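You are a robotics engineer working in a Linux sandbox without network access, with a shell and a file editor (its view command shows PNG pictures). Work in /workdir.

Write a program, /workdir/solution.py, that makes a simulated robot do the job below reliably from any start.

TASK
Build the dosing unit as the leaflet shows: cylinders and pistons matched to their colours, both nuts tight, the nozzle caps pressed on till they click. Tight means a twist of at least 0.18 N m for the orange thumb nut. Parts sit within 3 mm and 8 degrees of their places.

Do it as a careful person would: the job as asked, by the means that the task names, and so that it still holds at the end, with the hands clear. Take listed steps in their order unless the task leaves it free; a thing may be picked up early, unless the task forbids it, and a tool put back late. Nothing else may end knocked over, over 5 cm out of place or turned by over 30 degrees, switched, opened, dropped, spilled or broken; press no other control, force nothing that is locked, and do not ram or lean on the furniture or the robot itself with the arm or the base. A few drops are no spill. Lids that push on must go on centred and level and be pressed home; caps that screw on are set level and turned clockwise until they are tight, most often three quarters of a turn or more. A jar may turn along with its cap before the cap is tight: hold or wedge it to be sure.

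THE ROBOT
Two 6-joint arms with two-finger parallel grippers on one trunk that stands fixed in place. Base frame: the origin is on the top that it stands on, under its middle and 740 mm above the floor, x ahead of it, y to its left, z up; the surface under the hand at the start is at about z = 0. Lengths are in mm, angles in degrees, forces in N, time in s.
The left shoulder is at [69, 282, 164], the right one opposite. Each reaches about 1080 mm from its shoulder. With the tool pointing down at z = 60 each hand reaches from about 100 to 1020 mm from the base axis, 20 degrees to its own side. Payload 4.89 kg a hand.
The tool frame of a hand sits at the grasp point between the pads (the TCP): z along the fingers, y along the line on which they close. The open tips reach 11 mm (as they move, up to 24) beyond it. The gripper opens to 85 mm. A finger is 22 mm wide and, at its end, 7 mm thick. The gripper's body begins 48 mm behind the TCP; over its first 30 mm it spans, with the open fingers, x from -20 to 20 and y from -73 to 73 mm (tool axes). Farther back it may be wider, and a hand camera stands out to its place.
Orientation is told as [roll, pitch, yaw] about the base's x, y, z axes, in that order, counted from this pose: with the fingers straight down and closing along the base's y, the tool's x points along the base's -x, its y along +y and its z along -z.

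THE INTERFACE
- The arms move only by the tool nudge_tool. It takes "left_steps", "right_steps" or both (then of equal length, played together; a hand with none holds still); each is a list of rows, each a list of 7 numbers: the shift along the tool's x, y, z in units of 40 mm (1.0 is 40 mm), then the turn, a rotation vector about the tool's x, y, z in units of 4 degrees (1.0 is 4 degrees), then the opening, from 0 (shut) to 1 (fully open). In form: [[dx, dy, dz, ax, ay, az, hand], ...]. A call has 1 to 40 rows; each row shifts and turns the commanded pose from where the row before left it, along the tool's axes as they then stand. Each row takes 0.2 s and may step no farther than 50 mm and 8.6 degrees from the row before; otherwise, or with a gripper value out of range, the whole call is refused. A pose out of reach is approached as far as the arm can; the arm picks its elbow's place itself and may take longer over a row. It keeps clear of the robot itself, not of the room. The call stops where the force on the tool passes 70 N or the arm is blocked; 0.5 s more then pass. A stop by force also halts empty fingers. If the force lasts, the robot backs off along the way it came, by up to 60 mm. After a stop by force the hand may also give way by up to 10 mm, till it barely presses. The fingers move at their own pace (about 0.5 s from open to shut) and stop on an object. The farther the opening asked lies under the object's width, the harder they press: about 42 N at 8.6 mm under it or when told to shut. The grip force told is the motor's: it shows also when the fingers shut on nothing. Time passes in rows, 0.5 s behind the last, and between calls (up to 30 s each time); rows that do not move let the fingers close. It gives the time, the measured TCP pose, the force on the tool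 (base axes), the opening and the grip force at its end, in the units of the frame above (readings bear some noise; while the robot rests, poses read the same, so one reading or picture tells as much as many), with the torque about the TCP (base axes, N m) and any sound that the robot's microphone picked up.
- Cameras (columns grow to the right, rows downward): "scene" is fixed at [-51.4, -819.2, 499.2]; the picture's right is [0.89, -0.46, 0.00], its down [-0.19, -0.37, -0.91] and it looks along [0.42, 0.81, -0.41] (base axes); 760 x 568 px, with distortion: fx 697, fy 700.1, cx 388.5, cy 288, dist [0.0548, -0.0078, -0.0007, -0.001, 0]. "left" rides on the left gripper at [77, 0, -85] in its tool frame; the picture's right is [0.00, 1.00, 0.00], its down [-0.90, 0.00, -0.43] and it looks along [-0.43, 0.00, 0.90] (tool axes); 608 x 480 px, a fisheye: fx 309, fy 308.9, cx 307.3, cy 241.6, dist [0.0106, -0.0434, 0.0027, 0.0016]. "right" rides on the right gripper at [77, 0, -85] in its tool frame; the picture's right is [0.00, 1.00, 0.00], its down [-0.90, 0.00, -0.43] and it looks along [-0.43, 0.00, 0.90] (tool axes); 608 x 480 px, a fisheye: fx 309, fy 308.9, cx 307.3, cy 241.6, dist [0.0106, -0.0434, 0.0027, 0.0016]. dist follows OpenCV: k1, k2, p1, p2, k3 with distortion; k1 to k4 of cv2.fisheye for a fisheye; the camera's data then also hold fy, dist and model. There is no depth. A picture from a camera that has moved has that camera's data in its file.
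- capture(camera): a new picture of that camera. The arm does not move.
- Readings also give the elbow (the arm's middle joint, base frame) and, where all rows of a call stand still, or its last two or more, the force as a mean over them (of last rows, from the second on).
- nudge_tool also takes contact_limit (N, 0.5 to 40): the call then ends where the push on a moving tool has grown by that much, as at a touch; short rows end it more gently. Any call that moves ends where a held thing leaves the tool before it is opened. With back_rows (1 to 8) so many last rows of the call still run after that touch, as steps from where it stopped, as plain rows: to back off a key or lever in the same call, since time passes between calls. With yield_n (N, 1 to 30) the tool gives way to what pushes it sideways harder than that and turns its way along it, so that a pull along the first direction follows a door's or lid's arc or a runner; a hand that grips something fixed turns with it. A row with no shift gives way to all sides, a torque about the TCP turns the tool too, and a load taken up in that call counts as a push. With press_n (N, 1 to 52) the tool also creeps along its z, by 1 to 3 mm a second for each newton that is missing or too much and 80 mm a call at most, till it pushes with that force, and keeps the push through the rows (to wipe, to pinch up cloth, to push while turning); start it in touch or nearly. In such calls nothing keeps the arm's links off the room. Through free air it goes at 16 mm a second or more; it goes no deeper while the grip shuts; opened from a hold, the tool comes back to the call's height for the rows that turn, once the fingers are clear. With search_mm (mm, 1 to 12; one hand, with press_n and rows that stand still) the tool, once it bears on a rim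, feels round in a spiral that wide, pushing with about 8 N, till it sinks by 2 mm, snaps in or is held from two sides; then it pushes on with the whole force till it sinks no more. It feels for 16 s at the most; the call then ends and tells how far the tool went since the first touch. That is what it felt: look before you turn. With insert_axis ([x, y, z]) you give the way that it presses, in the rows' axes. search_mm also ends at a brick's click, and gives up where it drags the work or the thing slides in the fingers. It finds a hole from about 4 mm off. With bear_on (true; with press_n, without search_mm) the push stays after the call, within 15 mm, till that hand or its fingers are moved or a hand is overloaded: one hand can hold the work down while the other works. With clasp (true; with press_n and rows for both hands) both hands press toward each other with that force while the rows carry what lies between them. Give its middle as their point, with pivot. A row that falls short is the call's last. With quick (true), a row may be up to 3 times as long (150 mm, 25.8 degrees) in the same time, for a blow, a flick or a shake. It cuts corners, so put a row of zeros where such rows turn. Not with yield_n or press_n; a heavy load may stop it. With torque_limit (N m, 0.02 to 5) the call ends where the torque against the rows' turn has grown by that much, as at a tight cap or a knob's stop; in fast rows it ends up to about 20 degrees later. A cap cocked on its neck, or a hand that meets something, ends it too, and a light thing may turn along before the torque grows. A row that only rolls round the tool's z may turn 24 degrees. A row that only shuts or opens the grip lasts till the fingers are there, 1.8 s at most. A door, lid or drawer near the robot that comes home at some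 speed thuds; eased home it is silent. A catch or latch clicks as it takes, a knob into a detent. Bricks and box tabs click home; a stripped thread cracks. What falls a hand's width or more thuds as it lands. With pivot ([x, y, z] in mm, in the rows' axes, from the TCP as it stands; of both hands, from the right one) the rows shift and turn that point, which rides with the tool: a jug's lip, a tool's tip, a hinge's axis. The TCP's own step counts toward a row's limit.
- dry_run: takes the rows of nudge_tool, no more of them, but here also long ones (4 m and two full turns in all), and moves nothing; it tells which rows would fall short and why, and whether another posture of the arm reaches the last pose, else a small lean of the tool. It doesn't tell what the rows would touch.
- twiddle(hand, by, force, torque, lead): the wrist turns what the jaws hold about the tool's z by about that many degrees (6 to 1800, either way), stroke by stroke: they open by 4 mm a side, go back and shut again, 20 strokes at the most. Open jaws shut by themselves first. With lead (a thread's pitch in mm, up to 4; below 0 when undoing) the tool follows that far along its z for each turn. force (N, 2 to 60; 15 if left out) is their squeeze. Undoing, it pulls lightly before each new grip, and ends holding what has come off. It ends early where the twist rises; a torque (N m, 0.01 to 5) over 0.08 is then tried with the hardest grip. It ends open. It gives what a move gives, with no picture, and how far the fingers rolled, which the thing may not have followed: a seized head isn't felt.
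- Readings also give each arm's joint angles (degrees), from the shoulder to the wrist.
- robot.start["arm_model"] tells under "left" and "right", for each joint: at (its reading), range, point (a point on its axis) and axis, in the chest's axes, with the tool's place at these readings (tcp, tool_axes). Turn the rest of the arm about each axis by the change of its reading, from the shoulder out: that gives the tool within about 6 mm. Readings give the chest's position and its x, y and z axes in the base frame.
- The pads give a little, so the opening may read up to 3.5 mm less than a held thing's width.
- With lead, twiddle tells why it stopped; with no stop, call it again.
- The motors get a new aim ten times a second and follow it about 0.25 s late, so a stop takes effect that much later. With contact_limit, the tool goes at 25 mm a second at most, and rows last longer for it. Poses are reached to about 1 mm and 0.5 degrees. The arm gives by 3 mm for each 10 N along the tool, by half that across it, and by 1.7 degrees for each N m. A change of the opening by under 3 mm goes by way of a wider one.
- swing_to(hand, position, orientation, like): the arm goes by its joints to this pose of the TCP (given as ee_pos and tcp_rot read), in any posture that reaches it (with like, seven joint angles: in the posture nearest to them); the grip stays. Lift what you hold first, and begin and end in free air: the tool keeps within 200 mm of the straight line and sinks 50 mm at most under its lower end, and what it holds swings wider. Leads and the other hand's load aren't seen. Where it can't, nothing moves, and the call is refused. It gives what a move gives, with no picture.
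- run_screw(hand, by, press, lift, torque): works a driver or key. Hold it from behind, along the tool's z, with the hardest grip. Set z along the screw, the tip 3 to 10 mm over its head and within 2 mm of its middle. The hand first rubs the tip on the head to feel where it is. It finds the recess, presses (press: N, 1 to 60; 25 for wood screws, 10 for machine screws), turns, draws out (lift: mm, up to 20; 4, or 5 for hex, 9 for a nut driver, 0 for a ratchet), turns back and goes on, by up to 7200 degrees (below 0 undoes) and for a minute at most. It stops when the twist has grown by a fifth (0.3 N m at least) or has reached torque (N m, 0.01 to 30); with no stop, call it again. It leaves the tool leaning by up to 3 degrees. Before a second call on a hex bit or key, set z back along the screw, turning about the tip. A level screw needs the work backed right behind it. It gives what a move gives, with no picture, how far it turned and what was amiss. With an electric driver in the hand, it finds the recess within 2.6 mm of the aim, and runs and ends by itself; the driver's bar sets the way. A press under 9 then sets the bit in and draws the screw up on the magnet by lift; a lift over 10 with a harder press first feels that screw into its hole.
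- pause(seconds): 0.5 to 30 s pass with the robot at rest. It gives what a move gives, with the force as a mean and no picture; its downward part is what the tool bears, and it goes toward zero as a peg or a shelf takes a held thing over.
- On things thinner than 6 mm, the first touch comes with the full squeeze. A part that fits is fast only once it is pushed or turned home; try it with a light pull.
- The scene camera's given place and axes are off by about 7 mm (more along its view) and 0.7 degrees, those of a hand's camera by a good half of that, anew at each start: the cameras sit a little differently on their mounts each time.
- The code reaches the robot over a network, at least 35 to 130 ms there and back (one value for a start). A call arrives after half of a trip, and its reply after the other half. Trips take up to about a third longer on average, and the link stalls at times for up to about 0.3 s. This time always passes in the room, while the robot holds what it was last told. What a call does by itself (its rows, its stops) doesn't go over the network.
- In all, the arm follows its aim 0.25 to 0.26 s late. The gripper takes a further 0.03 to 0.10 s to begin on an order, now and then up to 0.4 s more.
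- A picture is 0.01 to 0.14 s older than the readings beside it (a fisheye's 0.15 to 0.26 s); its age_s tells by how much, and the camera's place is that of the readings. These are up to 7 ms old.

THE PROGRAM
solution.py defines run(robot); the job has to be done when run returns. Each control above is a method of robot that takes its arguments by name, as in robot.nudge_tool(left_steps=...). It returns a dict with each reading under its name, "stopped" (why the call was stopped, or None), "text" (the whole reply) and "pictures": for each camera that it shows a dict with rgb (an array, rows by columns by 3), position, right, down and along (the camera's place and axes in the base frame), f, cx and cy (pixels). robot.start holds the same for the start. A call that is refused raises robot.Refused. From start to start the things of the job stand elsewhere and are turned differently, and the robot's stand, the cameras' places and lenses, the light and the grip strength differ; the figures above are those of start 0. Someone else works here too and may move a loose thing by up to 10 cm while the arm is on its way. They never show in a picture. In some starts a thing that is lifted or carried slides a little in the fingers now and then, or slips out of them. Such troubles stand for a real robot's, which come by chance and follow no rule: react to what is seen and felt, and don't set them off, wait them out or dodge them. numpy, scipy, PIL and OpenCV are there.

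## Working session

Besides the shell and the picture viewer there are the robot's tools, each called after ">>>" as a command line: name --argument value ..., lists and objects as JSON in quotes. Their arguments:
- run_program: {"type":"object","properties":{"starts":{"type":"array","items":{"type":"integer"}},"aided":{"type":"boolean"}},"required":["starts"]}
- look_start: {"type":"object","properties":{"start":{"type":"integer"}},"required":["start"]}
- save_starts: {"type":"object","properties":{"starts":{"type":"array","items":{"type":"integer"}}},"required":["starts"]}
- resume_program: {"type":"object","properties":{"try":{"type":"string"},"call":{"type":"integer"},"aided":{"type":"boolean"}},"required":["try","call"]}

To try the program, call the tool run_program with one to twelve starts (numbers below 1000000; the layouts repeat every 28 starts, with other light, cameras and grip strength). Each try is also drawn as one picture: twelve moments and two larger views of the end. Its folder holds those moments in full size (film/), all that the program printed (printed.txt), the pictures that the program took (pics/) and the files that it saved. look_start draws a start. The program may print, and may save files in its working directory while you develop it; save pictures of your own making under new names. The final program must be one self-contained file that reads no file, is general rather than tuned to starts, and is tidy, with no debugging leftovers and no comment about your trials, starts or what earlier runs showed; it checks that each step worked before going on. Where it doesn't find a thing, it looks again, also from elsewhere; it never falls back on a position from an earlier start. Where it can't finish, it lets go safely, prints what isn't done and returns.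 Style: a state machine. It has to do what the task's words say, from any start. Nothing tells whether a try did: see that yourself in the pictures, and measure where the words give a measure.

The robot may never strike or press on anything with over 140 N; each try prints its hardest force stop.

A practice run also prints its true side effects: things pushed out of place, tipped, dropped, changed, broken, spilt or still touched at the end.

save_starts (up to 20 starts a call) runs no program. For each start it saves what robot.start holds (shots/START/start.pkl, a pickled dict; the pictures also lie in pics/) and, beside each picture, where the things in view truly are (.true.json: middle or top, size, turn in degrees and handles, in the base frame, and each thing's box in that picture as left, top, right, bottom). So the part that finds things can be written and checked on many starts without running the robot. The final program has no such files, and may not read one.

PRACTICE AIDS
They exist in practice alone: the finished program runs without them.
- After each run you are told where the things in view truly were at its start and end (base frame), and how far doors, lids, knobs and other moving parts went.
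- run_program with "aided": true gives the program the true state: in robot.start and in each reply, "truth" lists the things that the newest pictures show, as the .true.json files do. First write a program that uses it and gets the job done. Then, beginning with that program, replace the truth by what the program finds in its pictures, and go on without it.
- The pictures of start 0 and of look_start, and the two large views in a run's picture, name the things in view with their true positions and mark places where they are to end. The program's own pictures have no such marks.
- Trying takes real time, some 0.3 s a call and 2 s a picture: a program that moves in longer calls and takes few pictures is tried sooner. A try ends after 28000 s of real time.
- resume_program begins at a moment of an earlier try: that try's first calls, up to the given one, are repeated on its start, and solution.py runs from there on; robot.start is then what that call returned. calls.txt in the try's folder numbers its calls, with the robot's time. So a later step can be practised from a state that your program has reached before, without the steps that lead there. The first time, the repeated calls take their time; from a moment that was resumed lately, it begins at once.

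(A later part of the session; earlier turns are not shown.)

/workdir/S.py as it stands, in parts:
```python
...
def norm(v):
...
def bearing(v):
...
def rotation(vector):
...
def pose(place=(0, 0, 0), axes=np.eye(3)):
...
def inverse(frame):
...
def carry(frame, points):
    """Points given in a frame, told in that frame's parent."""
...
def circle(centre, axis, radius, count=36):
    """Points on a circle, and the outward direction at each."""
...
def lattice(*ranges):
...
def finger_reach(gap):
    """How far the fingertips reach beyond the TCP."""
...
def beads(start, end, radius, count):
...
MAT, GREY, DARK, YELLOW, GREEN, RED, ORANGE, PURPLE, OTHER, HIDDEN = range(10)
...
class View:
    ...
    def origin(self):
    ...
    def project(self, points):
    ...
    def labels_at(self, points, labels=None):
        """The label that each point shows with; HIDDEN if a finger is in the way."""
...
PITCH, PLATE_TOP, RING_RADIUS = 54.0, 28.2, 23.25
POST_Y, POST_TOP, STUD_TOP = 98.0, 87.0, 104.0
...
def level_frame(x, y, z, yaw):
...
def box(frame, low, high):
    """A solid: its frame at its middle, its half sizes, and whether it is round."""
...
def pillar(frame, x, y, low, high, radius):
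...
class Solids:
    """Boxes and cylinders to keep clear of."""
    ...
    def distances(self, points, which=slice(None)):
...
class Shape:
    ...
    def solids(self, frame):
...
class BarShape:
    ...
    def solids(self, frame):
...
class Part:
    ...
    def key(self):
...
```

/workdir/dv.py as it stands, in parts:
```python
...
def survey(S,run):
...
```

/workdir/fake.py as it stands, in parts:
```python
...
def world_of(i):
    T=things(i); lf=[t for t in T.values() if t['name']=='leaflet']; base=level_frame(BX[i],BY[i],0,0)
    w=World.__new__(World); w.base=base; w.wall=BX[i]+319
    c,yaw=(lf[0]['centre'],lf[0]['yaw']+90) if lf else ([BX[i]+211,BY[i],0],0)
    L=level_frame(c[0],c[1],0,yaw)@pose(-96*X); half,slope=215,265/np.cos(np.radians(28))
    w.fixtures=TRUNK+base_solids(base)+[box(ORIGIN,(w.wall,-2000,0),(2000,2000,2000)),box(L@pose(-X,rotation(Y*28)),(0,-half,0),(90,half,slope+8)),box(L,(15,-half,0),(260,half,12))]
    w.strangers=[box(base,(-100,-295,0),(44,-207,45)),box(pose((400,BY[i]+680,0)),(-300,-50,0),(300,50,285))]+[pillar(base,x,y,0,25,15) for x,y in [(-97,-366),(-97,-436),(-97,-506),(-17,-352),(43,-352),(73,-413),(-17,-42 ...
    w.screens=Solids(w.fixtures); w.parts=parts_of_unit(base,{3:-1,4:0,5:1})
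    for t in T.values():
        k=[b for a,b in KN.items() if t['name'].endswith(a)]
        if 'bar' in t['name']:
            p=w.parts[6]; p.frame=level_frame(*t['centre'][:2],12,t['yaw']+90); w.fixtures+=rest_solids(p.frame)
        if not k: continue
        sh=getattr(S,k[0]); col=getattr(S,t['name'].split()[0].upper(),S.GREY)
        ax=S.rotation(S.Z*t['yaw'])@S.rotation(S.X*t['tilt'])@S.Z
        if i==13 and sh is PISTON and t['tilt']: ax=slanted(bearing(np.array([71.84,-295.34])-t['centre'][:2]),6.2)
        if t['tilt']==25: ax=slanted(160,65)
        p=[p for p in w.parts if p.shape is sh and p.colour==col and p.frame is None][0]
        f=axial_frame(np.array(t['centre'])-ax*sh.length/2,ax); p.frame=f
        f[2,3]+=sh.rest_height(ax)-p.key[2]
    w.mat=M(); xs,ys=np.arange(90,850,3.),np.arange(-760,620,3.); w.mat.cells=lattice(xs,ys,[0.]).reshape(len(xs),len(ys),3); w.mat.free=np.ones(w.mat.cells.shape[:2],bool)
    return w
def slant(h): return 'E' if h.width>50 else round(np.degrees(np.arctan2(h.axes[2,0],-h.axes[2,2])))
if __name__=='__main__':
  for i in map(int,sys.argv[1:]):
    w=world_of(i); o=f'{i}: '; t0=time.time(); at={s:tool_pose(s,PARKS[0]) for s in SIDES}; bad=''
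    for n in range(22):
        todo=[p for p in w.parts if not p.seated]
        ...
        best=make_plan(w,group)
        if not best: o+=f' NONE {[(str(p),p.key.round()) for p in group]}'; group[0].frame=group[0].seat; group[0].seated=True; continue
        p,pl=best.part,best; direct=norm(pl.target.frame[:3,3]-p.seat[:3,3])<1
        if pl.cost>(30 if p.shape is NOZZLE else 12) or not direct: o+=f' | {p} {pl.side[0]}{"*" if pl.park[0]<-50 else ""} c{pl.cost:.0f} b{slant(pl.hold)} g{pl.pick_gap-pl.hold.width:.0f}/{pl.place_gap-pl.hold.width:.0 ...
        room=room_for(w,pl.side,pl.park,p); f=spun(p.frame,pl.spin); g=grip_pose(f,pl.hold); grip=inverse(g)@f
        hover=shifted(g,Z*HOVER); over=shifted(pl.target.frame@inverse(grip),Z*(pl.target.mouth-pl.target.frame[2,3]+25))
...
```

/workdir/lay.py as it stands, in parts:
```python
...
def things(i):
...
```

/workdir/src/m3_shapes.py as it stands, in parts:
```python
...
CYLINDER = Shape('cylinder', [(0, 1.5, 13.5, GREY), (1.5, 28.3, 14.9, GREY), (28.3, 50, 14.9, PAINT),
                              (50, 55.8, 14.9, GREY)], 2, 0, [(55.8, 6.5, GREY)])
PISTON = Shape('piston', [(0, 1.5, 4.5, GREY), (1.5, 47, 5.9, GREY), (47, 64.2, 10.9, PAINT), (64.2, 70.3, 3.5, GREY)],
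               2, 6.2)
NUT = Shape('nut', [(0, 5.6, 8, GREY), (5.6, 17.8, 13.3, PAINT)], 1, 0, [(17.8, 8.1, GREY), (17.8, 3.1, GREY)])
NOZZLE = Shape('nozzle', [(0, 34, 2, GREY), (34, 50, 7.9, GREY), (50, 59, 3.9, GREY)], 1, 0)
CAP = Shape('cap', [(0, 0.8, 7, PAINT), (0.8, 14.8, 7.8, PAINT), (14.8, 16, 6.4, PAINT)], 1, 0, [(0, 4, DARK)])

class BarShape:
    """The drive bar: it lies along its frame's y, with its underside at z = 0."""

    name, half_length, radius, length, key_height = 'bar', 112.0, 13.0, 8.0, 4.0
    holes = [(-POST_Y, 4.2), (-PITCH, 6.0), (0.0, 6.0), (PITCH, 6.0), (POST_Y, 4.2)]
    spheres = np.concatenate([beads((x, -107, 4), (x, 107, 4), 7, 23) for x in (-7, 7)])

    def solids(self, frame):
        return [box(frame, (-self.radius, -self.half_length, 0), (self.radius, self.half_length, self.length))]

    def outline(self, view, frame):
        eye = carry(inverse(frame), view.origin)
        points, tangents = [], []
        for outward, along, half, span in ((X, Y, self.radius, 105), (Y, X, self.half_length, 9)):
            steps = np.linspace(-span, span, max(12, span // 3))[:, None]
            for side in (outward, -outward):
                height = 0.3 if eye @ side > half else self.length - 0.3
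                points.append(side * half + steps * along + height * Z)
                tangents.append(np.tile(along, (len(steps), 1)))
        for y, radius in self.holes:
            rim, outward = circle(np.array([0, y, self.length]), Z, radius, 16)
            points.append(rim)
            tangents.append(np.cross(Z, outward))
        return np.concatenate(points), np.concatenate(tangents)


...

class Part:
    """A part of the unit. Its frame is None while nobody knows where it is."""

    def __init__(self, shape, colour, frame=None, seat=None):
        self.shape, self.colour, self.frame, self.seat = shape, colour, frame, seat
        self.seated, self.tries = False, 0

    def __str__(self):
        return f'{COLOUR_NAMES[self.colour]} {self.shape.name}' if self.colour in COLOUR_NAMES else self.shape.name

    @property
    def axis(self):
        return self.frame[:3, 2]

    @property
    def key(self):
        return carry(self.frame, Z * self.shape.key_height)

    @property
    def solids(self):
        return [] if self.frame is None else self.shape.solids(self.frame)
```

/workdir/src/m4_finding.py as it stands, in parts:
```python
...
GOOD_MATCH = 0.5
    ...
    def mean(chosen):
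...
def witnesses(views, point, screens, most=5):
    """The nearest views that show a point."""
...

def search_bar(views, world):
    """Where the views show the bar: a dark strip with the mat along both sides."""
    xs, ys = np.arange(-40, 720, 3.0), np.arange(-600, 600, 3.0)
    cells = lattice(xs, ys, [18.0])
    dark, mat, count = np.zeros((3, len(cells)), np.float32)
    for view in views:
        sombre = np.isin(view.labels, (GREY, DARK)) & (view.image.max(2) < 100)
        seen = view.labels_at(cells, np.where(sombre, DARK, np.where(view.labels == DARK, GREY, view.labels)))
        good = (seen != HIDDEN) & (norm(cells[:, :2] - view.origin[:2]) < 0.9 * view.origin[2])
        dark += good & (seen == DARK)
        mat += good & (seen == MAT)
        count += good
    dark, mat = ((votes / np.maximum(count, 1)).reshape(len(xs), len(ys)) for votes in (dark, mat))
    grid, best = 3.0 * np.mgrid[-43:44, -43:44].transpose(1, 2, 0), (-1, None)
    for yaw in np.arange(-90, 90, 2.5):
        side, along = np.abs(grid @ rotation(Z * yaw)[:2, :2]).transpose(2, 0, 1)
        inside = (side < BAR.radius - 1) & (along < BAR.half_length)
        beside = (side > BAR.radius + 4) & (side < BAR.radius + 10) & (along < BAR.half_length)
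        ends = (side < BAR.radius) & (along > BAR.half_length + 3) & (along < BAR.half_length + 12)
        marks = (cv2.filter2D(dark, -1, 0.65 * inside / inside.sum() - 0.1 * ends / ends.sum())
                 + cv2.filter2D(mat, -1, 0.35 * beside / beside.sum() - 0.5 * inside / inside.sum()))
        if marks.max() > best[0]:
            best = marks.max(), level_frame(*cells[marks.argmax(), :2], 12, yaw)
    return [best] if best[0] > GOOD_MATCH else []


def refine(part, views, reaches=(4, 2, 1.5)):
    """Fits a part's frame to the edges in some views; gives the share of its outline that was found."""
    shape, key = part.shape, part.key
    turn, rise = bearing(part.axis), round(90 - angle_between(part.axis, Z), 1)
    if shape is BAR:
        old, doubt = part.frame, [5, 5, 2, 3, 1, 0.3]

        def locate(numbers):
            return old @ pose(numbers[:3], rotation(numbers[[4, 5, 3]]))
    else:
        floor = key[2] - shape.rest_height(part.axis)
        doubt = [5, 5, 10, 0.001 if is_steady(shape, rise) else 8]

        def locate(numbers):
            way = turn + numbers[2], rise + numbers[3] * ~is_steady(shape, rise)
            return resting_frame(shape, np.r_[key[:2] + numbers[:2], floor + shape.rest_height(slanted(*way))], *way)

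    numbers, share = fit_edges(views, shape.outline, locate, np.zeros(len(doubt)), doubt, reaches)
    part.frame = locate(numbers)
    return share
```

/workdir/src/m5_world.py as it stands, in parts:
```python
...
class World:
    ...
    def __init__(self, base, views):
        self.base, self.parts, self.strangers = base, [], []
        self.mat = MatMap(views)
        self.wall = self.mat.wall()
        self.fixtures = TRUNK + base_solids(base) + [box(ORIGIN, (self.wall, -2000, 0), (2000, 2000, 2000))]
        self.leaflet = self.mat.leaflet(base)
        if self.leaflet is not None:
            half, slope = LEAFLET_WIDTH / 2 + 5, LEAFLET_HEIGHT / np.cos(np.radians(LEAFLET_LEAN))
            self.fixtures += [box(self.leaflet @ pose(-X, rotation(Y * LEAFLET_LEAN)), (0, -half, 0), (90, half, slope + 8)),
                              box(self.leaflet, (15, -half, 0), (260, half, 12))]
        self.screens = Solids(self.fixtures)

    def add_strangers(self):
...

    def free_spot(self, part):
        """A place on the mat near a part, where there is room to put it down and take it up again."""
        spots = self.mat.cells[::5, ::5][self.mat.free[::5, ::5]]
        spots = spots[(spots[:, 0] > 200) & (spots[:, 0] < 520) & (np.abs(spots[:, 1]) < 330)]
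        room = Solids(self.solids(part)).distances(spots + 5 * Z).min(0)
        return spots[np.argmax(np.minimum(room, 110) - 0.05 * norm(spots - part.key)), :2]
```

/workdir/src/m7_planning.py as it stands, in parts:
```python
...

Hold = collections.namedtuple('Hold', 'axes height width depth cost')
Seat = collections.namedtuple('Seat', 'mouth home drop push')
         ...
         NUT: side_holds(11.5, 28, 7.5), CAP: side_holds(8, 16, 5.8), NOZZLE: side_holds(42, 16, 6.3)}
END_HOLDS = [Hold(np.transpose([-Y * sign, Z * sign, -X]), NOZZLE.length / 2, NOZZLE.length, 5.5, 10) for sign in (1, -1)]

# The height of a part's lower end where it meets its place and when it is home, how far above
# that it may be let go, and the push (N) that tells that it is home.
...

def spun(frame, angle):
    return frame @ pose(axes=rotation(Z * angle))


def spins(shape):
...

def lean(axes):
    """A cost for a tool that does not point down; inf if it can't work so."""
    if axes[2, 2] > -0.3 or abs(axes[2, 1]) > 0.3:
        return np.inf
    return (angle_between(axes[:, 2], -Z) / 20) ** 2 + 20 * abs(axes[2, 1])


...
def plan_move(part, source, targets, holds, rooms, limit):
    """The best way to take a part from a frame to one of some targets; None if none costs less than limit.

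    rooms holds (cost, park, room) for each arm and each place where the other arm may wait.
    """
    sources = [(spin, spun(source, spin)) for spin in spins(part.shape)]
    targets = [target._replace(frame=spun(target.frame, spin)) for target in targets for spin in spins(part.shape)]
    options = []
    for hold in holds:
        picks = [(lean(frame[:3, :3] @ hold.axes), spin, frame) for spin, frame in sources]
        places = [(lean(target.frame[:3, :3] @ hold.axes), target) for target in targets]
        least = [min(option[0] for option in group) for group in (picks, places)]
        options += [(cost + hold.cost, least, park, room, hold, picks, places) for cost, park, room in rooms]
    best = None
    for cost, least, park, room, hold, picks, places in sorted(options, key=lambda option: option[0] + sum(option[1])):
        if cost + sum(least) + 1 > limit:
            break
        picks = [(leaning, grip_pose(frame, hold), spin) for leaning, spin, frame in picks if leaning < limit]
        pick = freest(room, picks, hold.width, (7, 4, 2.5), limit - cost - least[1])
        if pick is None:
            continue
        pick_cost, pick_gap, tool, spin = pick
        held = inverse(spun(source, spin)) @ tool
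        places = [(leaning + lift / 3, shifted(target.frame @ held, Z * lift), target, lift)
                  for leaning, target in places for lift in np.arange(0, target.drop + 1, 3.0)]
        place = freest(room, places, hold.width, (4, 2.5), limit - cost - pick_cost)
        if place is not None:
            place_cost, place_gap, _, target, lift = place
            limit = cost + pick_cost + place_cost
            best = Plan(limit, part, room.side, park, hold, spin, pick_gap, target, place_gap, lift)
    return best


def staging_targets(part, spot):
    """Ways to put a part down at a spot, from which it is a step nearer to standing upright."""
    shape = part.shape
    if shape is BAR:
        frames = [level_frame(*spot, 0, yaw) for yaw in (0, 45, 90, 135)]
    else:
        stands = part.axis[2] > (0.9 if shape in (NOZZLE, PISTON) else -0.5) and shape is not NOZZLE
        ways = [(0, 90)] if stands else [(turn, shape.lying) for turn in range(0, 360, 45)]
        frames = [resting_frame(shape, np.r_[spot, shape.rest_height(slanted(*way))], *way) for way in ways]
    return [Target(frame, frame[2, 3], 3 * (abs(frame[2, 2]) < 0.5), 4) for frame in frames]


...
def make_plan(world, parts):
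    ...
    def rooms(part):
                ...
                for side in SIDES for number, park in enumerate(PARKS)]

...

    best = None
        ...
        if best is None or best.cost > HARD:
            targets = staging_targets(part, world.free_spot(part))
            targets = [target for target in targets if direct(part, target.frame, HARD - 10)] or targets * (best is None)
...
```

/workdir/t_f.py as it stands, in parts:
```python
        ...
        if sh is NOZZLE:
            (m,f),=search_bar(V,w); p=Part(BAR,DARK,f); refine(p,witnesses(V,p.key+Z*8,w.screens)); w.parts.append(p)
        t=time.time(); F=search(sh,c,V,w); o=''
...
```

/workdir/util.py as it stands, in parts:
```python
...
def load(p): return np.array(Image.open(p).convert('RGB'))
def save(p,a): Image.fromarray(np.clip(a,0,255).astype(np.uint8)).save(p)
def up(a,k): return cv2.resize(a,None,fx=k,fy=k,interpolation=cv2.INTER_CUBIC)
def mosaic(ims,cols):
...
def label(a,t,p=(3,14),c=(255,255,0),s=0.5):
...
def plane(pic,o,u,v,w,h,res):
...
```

```bash
cd /workdir && cat > y.py <<'E'
import S
from S import *
from dv import *
ims=[]
for run in ['2825','2827']:
  V,U=survey(S,'012_start'+run); b=U['right'][0][:3,3]
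  for z in (0,28):
    v=min(V,key=lambda v:norm(v.origin[:2]-b[:2]-[-30,-260]))
    a,c=np.meshgrid(np.arange(140,-160,-1.),np.arange(-100,-540,-1.),indexing='ij')
    m=v.project(np.dstack([a+b[0],c+b[1],a*0+z])).astype(np.float32)
    im=up(np.clip(cv2.remap(v.image,m[...,0],m[...,1],cv2.INTER_CUBIC)*1.3,0,255).astype(np.uint8),1.5)
    for x in range(-150,150,50): cv2.line(im,(0,int((140-x)*1.5)),(12,int((140-x)*1.5)),(255,255,0)); im=label(im,x,(12,int((140-x)*1.5)),s=.35)
    for y in range(-500,-100,50): cv2.line(im,(int((-100-y)*1.5),0),(int((-100-y)*1.5),12),(255,255,0)); im=label(im,y,(int((-100-y)*1.5),22),s=.35)
    ims.append(im); print(v.origin-b)
save('v/m.png',mosaic(ims,2))
E
python3 y.py
```

```text
[ -30.95 -148.53  421.29]
[ -30.95 -148.53  421.29]
[  22.31 -233.78  416.15]
[  22.31 -233.78  416.15]
```

View /workdir/v/m.png

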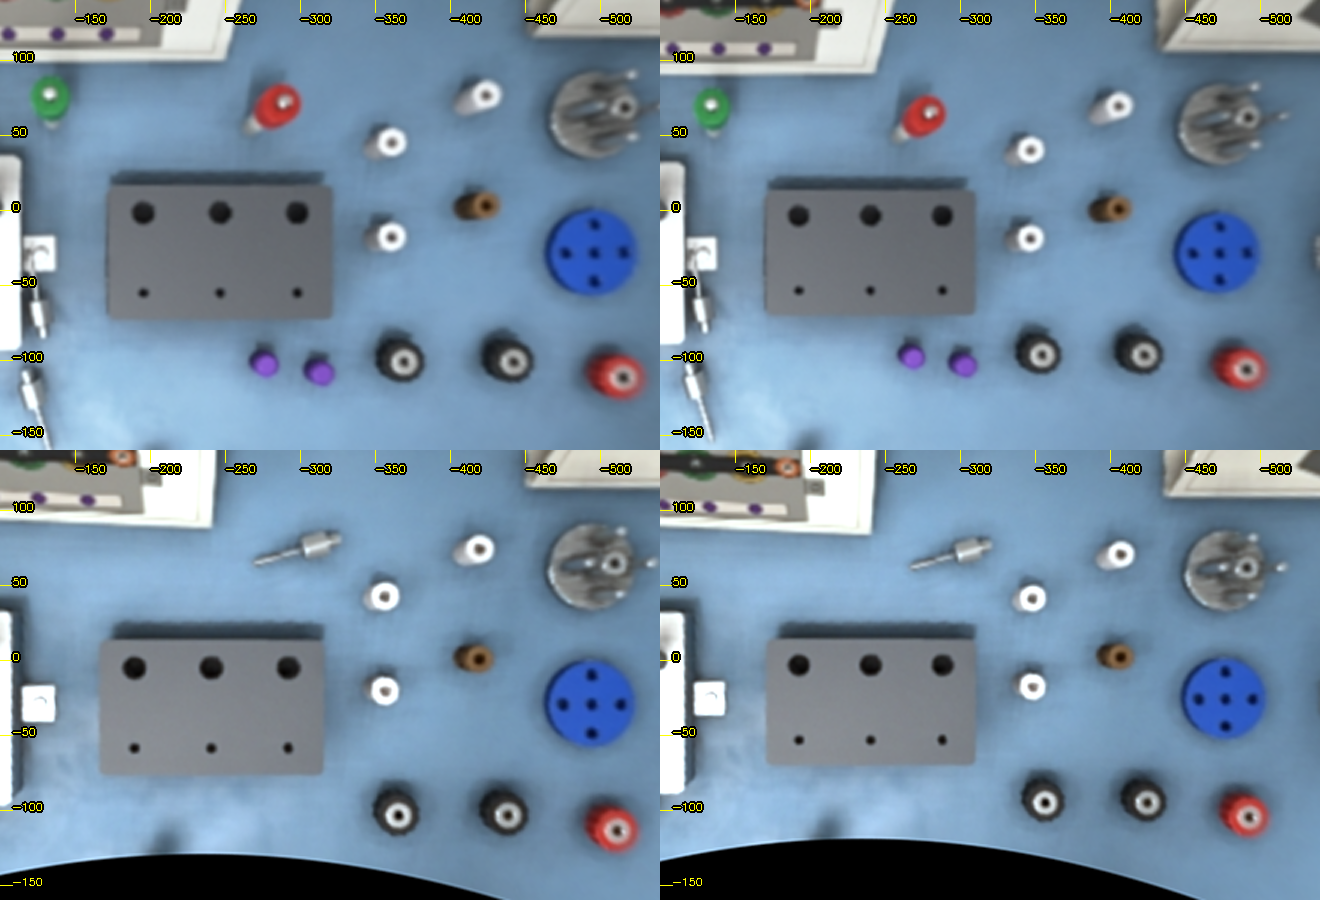

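```bash
cd /workdir && python3 - <<'E'
s=open('fake.py').read()
s=s.replace("box(base,(-100,-295,0),(44,-207,45))","box(base,(-70.5,-310.5,0),(14.5,-169.5,28))").replace("[pillar(base,x,y,0,25,15) for x,y in [(-97,-366),(-97,-436),(-97,-506),(-17,-352),(43,-352),(73,-413),(-17,-420)]]","[pillar(base,x,y,0,25,r) for x,y,r in [(-97,-357,17),(-97,-427,17),(-105,-497,19),(-18,-350,13),(42,-350,13),(72,-410,13),(2,-410,13)]]")
s=s.replace("        if not best: o+=","        if not best and DRAW: top(w,group[0],i)\n        if not best: o+=")
s=s.replace("if __name__=='__main__':","""DRAW=True
def top(w,p,i):
    from util import save,label
    g=lattice(np.arange(110,-110,-1.),np.arange(110,-110,-1.),[0.])+p.key*[1,1,0]; im=np.zeros((len(g),3))+60
    for z in (3,10,20,35,60,90,130,180):
        for so,c in ((w.solids(p),np.array([1,1,1])),(p.solids,np.array([1.6,1.2,0]))):
            im[Solids(so).distances(g+z*Z).min(0)<0]=c*(90+z*.9)
    save(f'v/top_{i:02d}_{p.shape.name}{int(p.key[0])}.png',label(np.clip(im,0,255).reshape(220,220,3).astype(np.uint8),f'{i} {p.key[:2].round()}',s=.4))
if __name__=='__main__':""")
s=s.replace("for n in range(22)","for n in range(20)")
open('fake.py','w').write(s)
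E
rm -f v/top_*; (python3 fake.py $(seq 0 13) > /tmp/a 2>&1 & python3 fake.py $(seq 14 27) > /tmp/b 2>&1; wait); cat /tmp/a /tmp/b | cut -c1-200 | sed 's/nozzle/noz/g; s/g14\/8//g; s/array//g'; python3 -c "
from util import *
save('v/m.png',mosaic([load(f) for f in sorted(glob.glob('v/top_*'))],6))"
```

```text
0:  | noz l c4 b105  l0 STAGE [463.  57.   8.] | noz r c5 b105  l0 STAGE [ 503. -211.    8.] NONE [('noz', ([529., -24.,   8.]))]   28s
1:  NONE [('bar', ([275., -13.,  16.]))] | nut l c7 b15  l0 STAGE [598. 192.  12.] | noz r c14 bE  l0 STAGE [488. -76.   8.] | noz r c38 b-45 g5/8 l15   32s
2:  | noz r c3 b-90  l0 STAGE [ 457. -281.    8.] | noz r* c22 bE  l0 STAGE [  15. -123.    8.] NONE [('noz', ([371.,  34.,   8.]))]   26s
3:  | noz r c10 b-115  l0 STAGE [ 170. -299.    8.]   7s
4:  | noz r c22 bE  l0 STAGE [ 291. -141.    8.]   12s
5:  | noz r c8 b105  l0 STAGE [ 469. -317.    8.]   13s
6:  | noz l* c11 b-105  l0 STAGE [ 235. -270.    8.] NONE [('noz', ([ 527., -163.,    8.])), ('noz', ([ 336., -190.,    8.]))] NONE [('noz', ([ 336., -190.,    8.]))]  
7:  | noz l c31 b-65  l12 | noz r c22 bE  l0 STAGE [ 318. -148.    8.]   15s
8:  | nut l c5 b15  l0 STAGE [260. 273.  12.] | nut l c5 b15  l0 STAGE [255. 290.  12.] | nut l c5 b15  l0 STAGE [255. 290.  12.] | nut l c5 b15  l0 STAGE [255. 290.  12.] | nut l 
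9:  | noz r c11 b-115  l0 STAGE [ 180. -282.    8.] | noz r c16 bE  l0 STAGE [ 275. -356.    8.]   13s
10:  NONE [('noz', ([324., -23.,   8.]))]   17s
11:  | noz r c34 bE g5/8 l0 STAGE [ 339. -248.    8.] | noz r c12 b105  l0 STAGE [ 222. -241.    8.] NONE [('noz', ([377., -19.,   8.]))]   39s
12:    5s
13:  NONE [('green piston', ([  72., -297.,   12.]))] | bar r c24 b25 g5/8 l0   11s
14:    6s
15:  | noz r c30 b-65  l12   7s
16:  [route noz None None] | noz r c16 bE  l0 STAGE [ 576. -326.    8.] | noz r c13 b-90  l0 STAGE [ 516. -110.    8.]   17s
17:  | noz r c19 bE  l0 STAGE [ 221. -363.    8.]   6s
18:  | noz r c30 b65  l12 | noz r c5 b105  l0 STAGE [ 477. -201.    8.]   12s
19:  | noz r c13 bE  l0 STAGE [ 244. -248.    8.]   11s
20:  | noz r c13 bE  l0 STAGE [ 334. -261.    8.]   10s
21:  | noz r c28 b115 g5/8 l0 STAGE [ 521. -109.    8.]   13s
22:  | noz r c36 b-45 g8/8 l15   15s
23:  NONE [('bar', ([292., -13.,  16.]))] NONE [('noz', ([ 407., -161.,    8.]))]   12s
24:  | noz l c3 b-90  l0 STAGE [387. 130.   8.] | noz r c7 b105  l0 STAGE [ 480. -175.    8.]   20s
25:  | noz r c3 b-90  l0 STAGE [305. -81.   8.] NONE [('noz', ([325.,  11.,   8.])), ('noz', ([358., -86.,   8.]))] NONE [('noz', ([358., -86.,   8.]))]   40s
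26:  | noz r c16 bE  l0 STAGE [ 277. -327.    8.] NONE [('noz', ([ 378., -244.,    8.])), ('noz', ([ 314., -126.,    8.]))] NONE [('noz', ([ 314., -126.,    8.]))]   31
27:  | noz r c18 bE  l0 STAGE [ 192. -423.    8.]   12s
```

View /workdir/v/m.png

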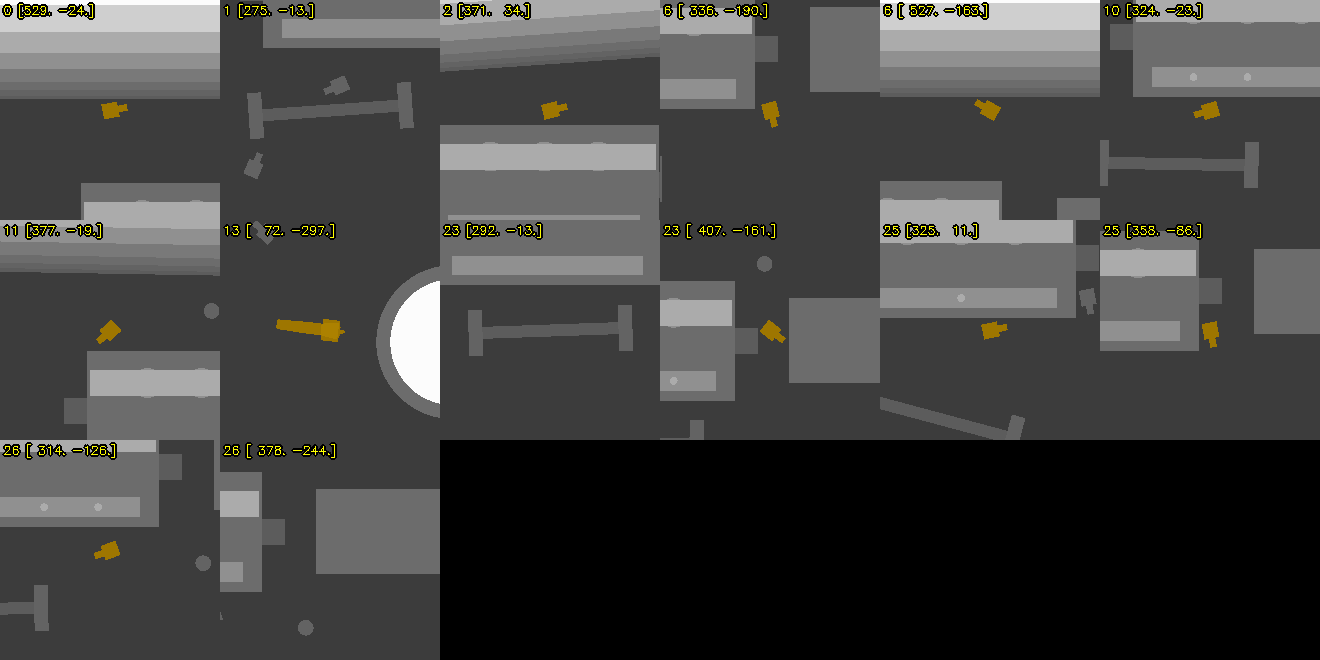

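```bash
cd /workdir && cat > y.py <<'E'
from util import *
from lay import things
ims=[]
for i,c in ((26,(378,-244,8)),(13,(72,-290,10)),(6,(336,-190,8)),(23,(407,-161,8))):
    d=pickle.load(open(f'shots/{i}/start.pkl','rb'))
    ims.append(label(plane(d['pictures']['right'],np.array(c)+[110,110,0],[0,-1,0],[-1,0,0],220,220,.7),i))
    p=d['pictures']['scene']; q=(np.array(c)-p['position'])@np.array([p['right'],p['down'],p['along']]).T; u=q[:2]/q[2]*p['f']+[p['cx'],p['cy']]
    M=np.array([[2,0,157-2*u[0]],[0,2,157-2*u[1]]],float); ims.append(cv2.warpAffine(p['rgb'],M,(315,315),flags=2))
print([(t['centre'],t['yaw'],t['tilt'],t.get('size')) for t in things(26).values() if t['name']=='filling nozzle'])
save('v/m.png',mosaic(ims,4))
E
python3 y.py
```

```text
[([374.0, -232.0, 8.0], 20.0, 90, [16.0, 16.0, 59.0]), ([318.0, -138.0, 8.0], -160.0, 90, [16.0, 16.0, 59.0]), ([288.0, -322.0, 8.0], -64.0, 90, [16.0, 16.0, 59.0])]
```

View /workdir/v/m.png

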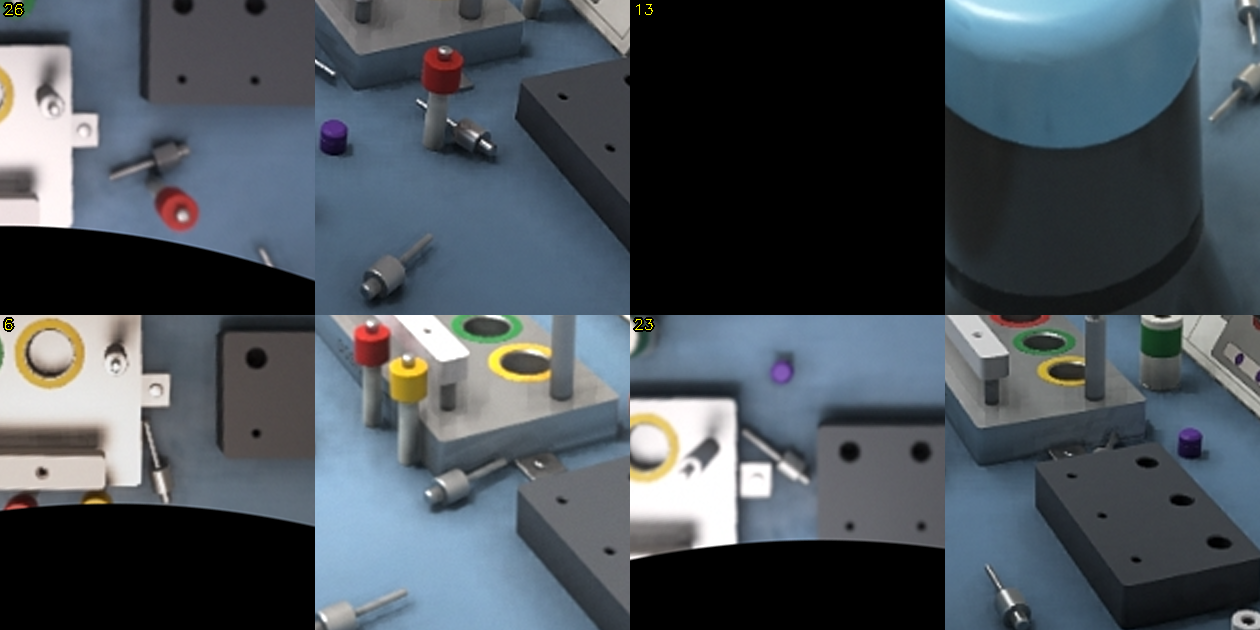

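```bash
cd /workdir && python3 - <<'E'
p='src/m3_shapes.py'; s=open(p).read()
a=s.index('class BarShape'); b=s.index('class Part:')
s=s[:a]+'''class Slab:
    """A dark block with holes (x, y, radius): it lies along its frame's y, with its underside at z = 0."""

    def __init__(self, name, half_width, half_length, thickness, holes):
        self.name, self.radius, self.half_length, self.length, self.holes = name, half_width, half_length, thickness, holes
        self.key_height = thickness / 2
        self.spheres = np.concatenate([beads((x, 5 - half_length, self.key_height), (x, half_length - 5, self.key_height), 7, 23)
                                       for x in (6 - half_width, half_width - 6)])

    def solids(self, frame):
        return [box(frame, (-self.radius, -self.half_length, 0), (self.radius, self.half_length, self.length))]

    def outline(self, view, frame):
        eye = carry(inverse(frame), view.origin)
        points, tangents = [], []
        for outward, along, half, span in ((X, Y, self.radius, self.half_length - 7), (Y, X, self.half_length, self.radius - 4)):
            steps = np.linspace(-span, span, max(12, int(span / 3)))[:, None]
            for side in (outward, -outward):
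                height = 0.3 if eye @ side > half else self.length - 0.3
                points.append(side * half + steps * along + height * Z)
                tangents.append(np.tile(along, (len(steps), 1)))
        for x, y, radius in self.holes:
            rim, outward = circle(np.array([x, y, self.length]), Z, radius, 16)
            points.append(rim)
            tangents.append(np.cross(Z, outward))
        return np.concatenate(points), np.concatenate(tangents)


BAR = Slab('drive bar', 13, 112, 8, [(0, -POST_Y, 4.2), (0, -PITCH, 6), (0, 0, 6), (0, PITCH, 6), (0, POST_Y, 4.2)])
RACK = Slab('rack', 42, 70, 28, [])
BAR_REST = 12.0  # the height at which the bar lies at first


'''+s[b:]
open(p,'w').write(s)

p='src/m4_finding.py'; s=open(p).read()
a=s.index('def search_bar'); b=s.index('def refine')
s=s[:a]+'''def search_slab(slab, floor, views):
    """The match and frame of the likeliest place of a slab: a dark block with the mat along its sides."""
    xs, ys = np.arange(-40, 720, 3.0), np.arange(-600, 600, 3.0)
    cells = lattice(xs, ys, [floor + slab.length - 2])
    dark, mat, count = np.zeros((3, len(cells)), np.float32)
    for view in views:
        sombre = np.isin(view.labels, (GREY, DARK)) & (view.image.max(2) < 115)
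        seen = view.labels_at(cells, np.where(sombre, DARK, np.where(view.labels == DARK, GREY, view.labels)))
        good = (seen != HIDDEN) & (norm(cells[:, :2] - view.origin[:2]) < 0.9 * view.origin[2])
        dark += good & (seen == DARK)
        mat += good & (seen == MAT)
        count += good
    dark, mat = ((votes / np.maximum(count, 1)).reshape(len(xs), len(ys)) for votes in (dark, mat))
    grid, best = 3.0 * np.mgrid[-43:44, -43:44].transpose(1, 2, 0), (-1, None)
    for yaw in np.arange(-90, 90, 2.5):
        side, along = (np.abs(grid @ rotation(Z * yaw)[:2, :2]) - (slab.radius, slab.half_length)).transpose(2, 0, 1)
        inside = (side < -1) & (along < 0)
        beside = (side > 4) & (side < 10) & (along < 0)
        ends = (side < 0) & (along > 3) & (along < 12)
        marks = (cv2.filter2D(dark, -1, 0.65 * inside / inside.sum() - 0.2 * ends / ends.sum())
                 + cv2.filter2D(mat, -1, 0.35 * beside / beside.sum() - 0.5 * inside / inside.sum()))
        if marks.max() > best[0]:
            best = marks.max(), level_frame(*cells[marks.argmax(), :2], floor, yaw)
    return best


'''+s[b:]
s=s.replace("    if shape is BAR:\n        old, doubt","    if isinstance(shape, Slab):\n        old, doubt")
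open(p,'w').write(s)

p='src/m5_world.py'; s=open(p).read()
s=s.replace('''        self.screens = Solids(self.fixtures)
''','''        mark, frame = search_slab(RACK, 0, views)
        if mark > GOOD_MATCH:
            rack = Part(RACK, DARK, frame)
            refine(rack, witnesses(views, carry(frame, Z * RACK.length), Solids(self.fixtures)))
            self.fixtures += rack.solids
        self.screens = Solids(self.fixtures)
''')
a=s.index('    def free_spot')
s=s[:a]+'''    def free_spots(self, part):
        """A few places on the mat where there is room to put a part down and take it up again."""
        spots = self.mat.cells[::5, ::5][self.mat.free[::5, ::5]]
        spots = spots[(spots[:, 0] > 180) & (spots[:, 0] < 540) & (np.abs(spots[:, 1]) < 340)]
        room = Solids(self.solids(part)).distances(spots + 5 * Z).min(0)
        merits, chosen = np.minimum(room, 110) - 0.1 * np.abs(spots[:, 1]), []
        while len(chosen) < 3 and room[merits.argmax()] > 45 and merits.max() > 0:
            chosen.append(spots[merits.argmax(), :2])
            merits[norm(spots[:, :2] - chosen[-1]) < 150] = 0
        return chosen
'''
open(p,'w').write(s)

p='src/m7_planning.py'; s=open(p).read()
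a=s.index("Hold = collections"); b=s.index("# The height of a part's lower end")
s=s[:a]+'''# A hold: the tool's axes and the gripped point in the part's frame, how far the pads reach past that
# point, and how far it lies beside their middle. With a depth under 0 they end short of the point.
Hold = collections.namedtuple('Hold', 'axes point width depth aside cost')
Seat = collections.namedtuple('Seat', 'mouth home drop push')
Target = collections.namedtuple('Target', 'frame mouth drop push')
Plan = collections.namedtuple('Plan', 'cost part side park hold turn pick_gap target place_gap lift')

PAD = lattice(np.linspace(-11, 11, 45), [0], np.linspace(-36, 0, 73))
SLANTS = [0] + [sign * slant for slant in (15, 25, 35, 45, 55, 65, 75, 90, 105, 115, 135, 155) for sign in (1, -1)] + [180]


def slant_axes(slant):
    """The axes of a tool that grips across a part's z and comes at this angle to it."""
    return rotation(-Y * slant) @ np.diag([1.0, -1, -1])


def side_holds(height, width, depth, slants=SLANTS, cost=0):
    return [Hold(slant_axes(slant), Z * height, width, depth, 0, cost) for slant in slants]


HOLDS = {CYLINDER: side_holds(47, 29.8, 10), PISTON: side_holds(56, 21.8, 8), NUT: side_holds(11.5, 28, 7.5),
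         CAP: side_holds(8, 16, 5.8), NOZZLE: side_holds(42, 16, 6.3),
         BAR: [Hold(rotation(Z * 90) @ slant_axes(slant), np.array([0, y, 4]), 26, 7, 0, abs(y) / 8)
               for y in (0, 27, -27, 48, -48) for slant in (0, 20, -20)]}

# Holds that get a nozzle out of a corner: by its needle, or lengthwise by the two faces of its body.
RESCUE_HOLDS = side_holds(21, 4, 5.5, (75, -75, 90, -90, 105, -105), 4) + [
    Hold(np.transpose([-Y * sign, Z * sign, -X]), Z * 42, 16, -4.6, aside, 10) for sign in (1, -1) for aside in (0, 5, -5)]

'''+s[b:]
a=s.index("def spun("); b=s.index("def lean(")
s=s[:a]+'''def turns(shape, rolls=(0,)):
    """The turns of a part's frame that leave the part as it is; the bar may also be rolled a little."""
    if shape is not BAR:
        return [pose(axes=rotation(Z * spin)) for spin in range(0, 360, 15)]
    return [pose(Z * shape.key_height, rotation(Z * spin) @ rotation(Y * roll)) @ pose(-Z * shape.key_height)
            for spin in (0, 180) for roll in rolls]


def grip_pose(frame, hold):
    """The tool's pose for a hold on the part in this frame."""
    axes, point = frame[:3, :3] @ hold.axes, carry(frame, hold.point)
    on_pad = np.array([hold.aside, 0, -hold.depth])
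    if hold.depth > 0:
        heights = PAD @ axes[2]
        on_pad = PAD[np.abs(heights - heights.min() - max(1, min(hold.depth, point[2] - 1.8))) < 0.6].mean(0)
    return pose(point - axes @ (on_pad + Z * finger_reach(hold.width)), axes)


'''+s[b:]
s=s.replace("20 * abs(axes[2, 1])","40 * abs(axes[2, 1])")
s=s.replace("    sources = [(spin, spun(source, spin)) for spin in spins(part.shape)]\n    targets = [target._replace(frame=spun(target.frame, spin)) for target in targets for spin in spins(part.shape)]",
"    sources = [(turn, source @ turn) for turn in turns(part.shape, (0, 8, -8))]\n    targets = [target._replace(frame=target.frame @ turn) for target in targets for turn in turns(part.shape)]")
s=s.replace("hold.axes), spin, frame) for spin, frame in sources]","hold.axes), turn, frame) for turn, frame in sources]")
s=s.replace("grip_pose(frame, hold), spin) for leaning, spin, frame in picks","grip_pose(frame, hold), turn) for leaning, turn, frame in picks")
s=s.replace("pick_cost, pick_gap, tool, spin = pick\n        held = inverse(spun(source, spin)) @ tool","pick_cost, pick_gap, tool, turn = pick\n        held = inverse(source @ turn) @ tool")
s=s.replace("park, hold, spin, pick_gap","park, hold, turn, pick_gap")
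s=s.replace("targets = staging_targets(part, world.free_spot(part))","targets = [target for spot in world.free_spots(part) for target in staging_targets(part, spot)]")
s=s.replace("END_HOLDS","RESCUE_HOLDS").replace("for turn in range(0, 360, 45)]","for turn in range(0, 360, 90)]")
open(p,'w').write(s)

s=open('fake.py').read()
s=s.replace("box(base,(-70.5,-310.5,0),(14.5,-169.5,28))","box(base@pose((62,0,0)) if i==26 else base,(-70.5,-310.5,0),(14.5,-169.5,28))")
s=s.replace("f=spun(p.frame,pl.spin)","f=p.frame@pl.turn").replace("return 'E' if h.width>50 else","return 'F' if h.depth<0 else 'N' if h.width<5 else")
s=s.replace("(3,10,20,35","(3,8,20,35")
open('fake.py','w').write(s)
s=open('t_f.py').read()
s=s.replace("(m,f),=search_bar(V,w); p=Part(BAR,DARK,f);","m,f=search_slab(BAR,12,V); p=Part(BAR,DARK,f); print('   bar',round(m,2),p.key,'rack',search_slab(RACK,0,V)[0],w.fixtures[-1][0][:3,3]-w.base[:3,3],bearing(w.fixtures[-1][0][:3,0]));")
open('t_f.py','w').write(s)
E
python3 build.py lib; rm -f v/top_*; (python3 fake.py 0 1 2 6 8 10 11 > /tmp/a 2>&1 & python3 fake.py 13 16 22 23 25 26 > /tmp/b 2>&1; wait); cat /tmp/a /tmp/b | cut -c1-240 | sed 's/nozzle/noz/g; s/g14\/8//g; s/array//g'
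```

```text
0:  | noz l c4 b105  l0 STAGE [463.  57.   8.] | noz r c5 b105  l0 STAGE [ 503. -211.    8.] | noz l c30 bF g8/8 l0 STAGE [529. -24.   8.]   41s
1:  | nut l c7 b15  l0 STAGE [598. 192.  12.] | noz r c13 bF  l0 STAGE [300. -22.   8.] | noz r c13 bF  l0 STAGE [488. -76.   8.]   28s
2:  | noz l c19 bF  l0 STAGE [371.  34.   8.] | noz r c3 b-90  l0 STAGE [ 457. -281.    8.] | noz r c4 b90  l0 STAGE [  15. -123.    8.]   19s
6:  | noz r c12 bN  l0 STAGE [ 527. -163.    8.] | noz r c4 b105  l0 STAGE [ 235. -270.    8.] | noz r c15 bF  l0 STAGE [ 336. -190.    8.]   31s
8:  | nut l c4 b15  l0 STAGE [260. 273.  12.] | noz r c10 bN  l0 STAGE [414. -26.   8.] | noz r c3 b90  l0 STAGE [ 201. -168.    8.]   16s
10:  | noz r c17 bF  l0 STAGE [324. -23.   8.]   16s
11:  | noz r c8 bN  l0 STAGE [377. -19.   8.] | noz r c17 bF  l0 STAGE [ 339. -248.    8.] | noz r c12 b105  l0 STAGE [ 222. -241.    8.]   27s
13:  | green piston r c9 b-115  l0 STAGE [  72. -297.   12.] | green piston r c26 b-55  l9   16s
16:  [route noz None None] | noz r c4 b-105  l0 STAGE [ 576. -326.    8.] | noz r c8 bN  l0 STAGE [ 516. -110.    8.]   29s
22:  | noz r c8 bN  l0 STAGE [ 564. -380.    8.]   15s
23:  NONE [('noz', ([ 407., -161.,    8.]))]   15s
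25:  | noz r c4 b-90  l0 STAGE [305. -81.   8.] | noz l c17 bF  l0 STAGE [325.  11.   8.] | noz r c21 bF  l0 STAGE [358. -86.   8.]   28s
26:  | noz r c12 bF  l0 STAGE [ 314. -126.    8.] | noz r c4 b105  l0 STAGE [ 277. -327.    8.]   19s
```

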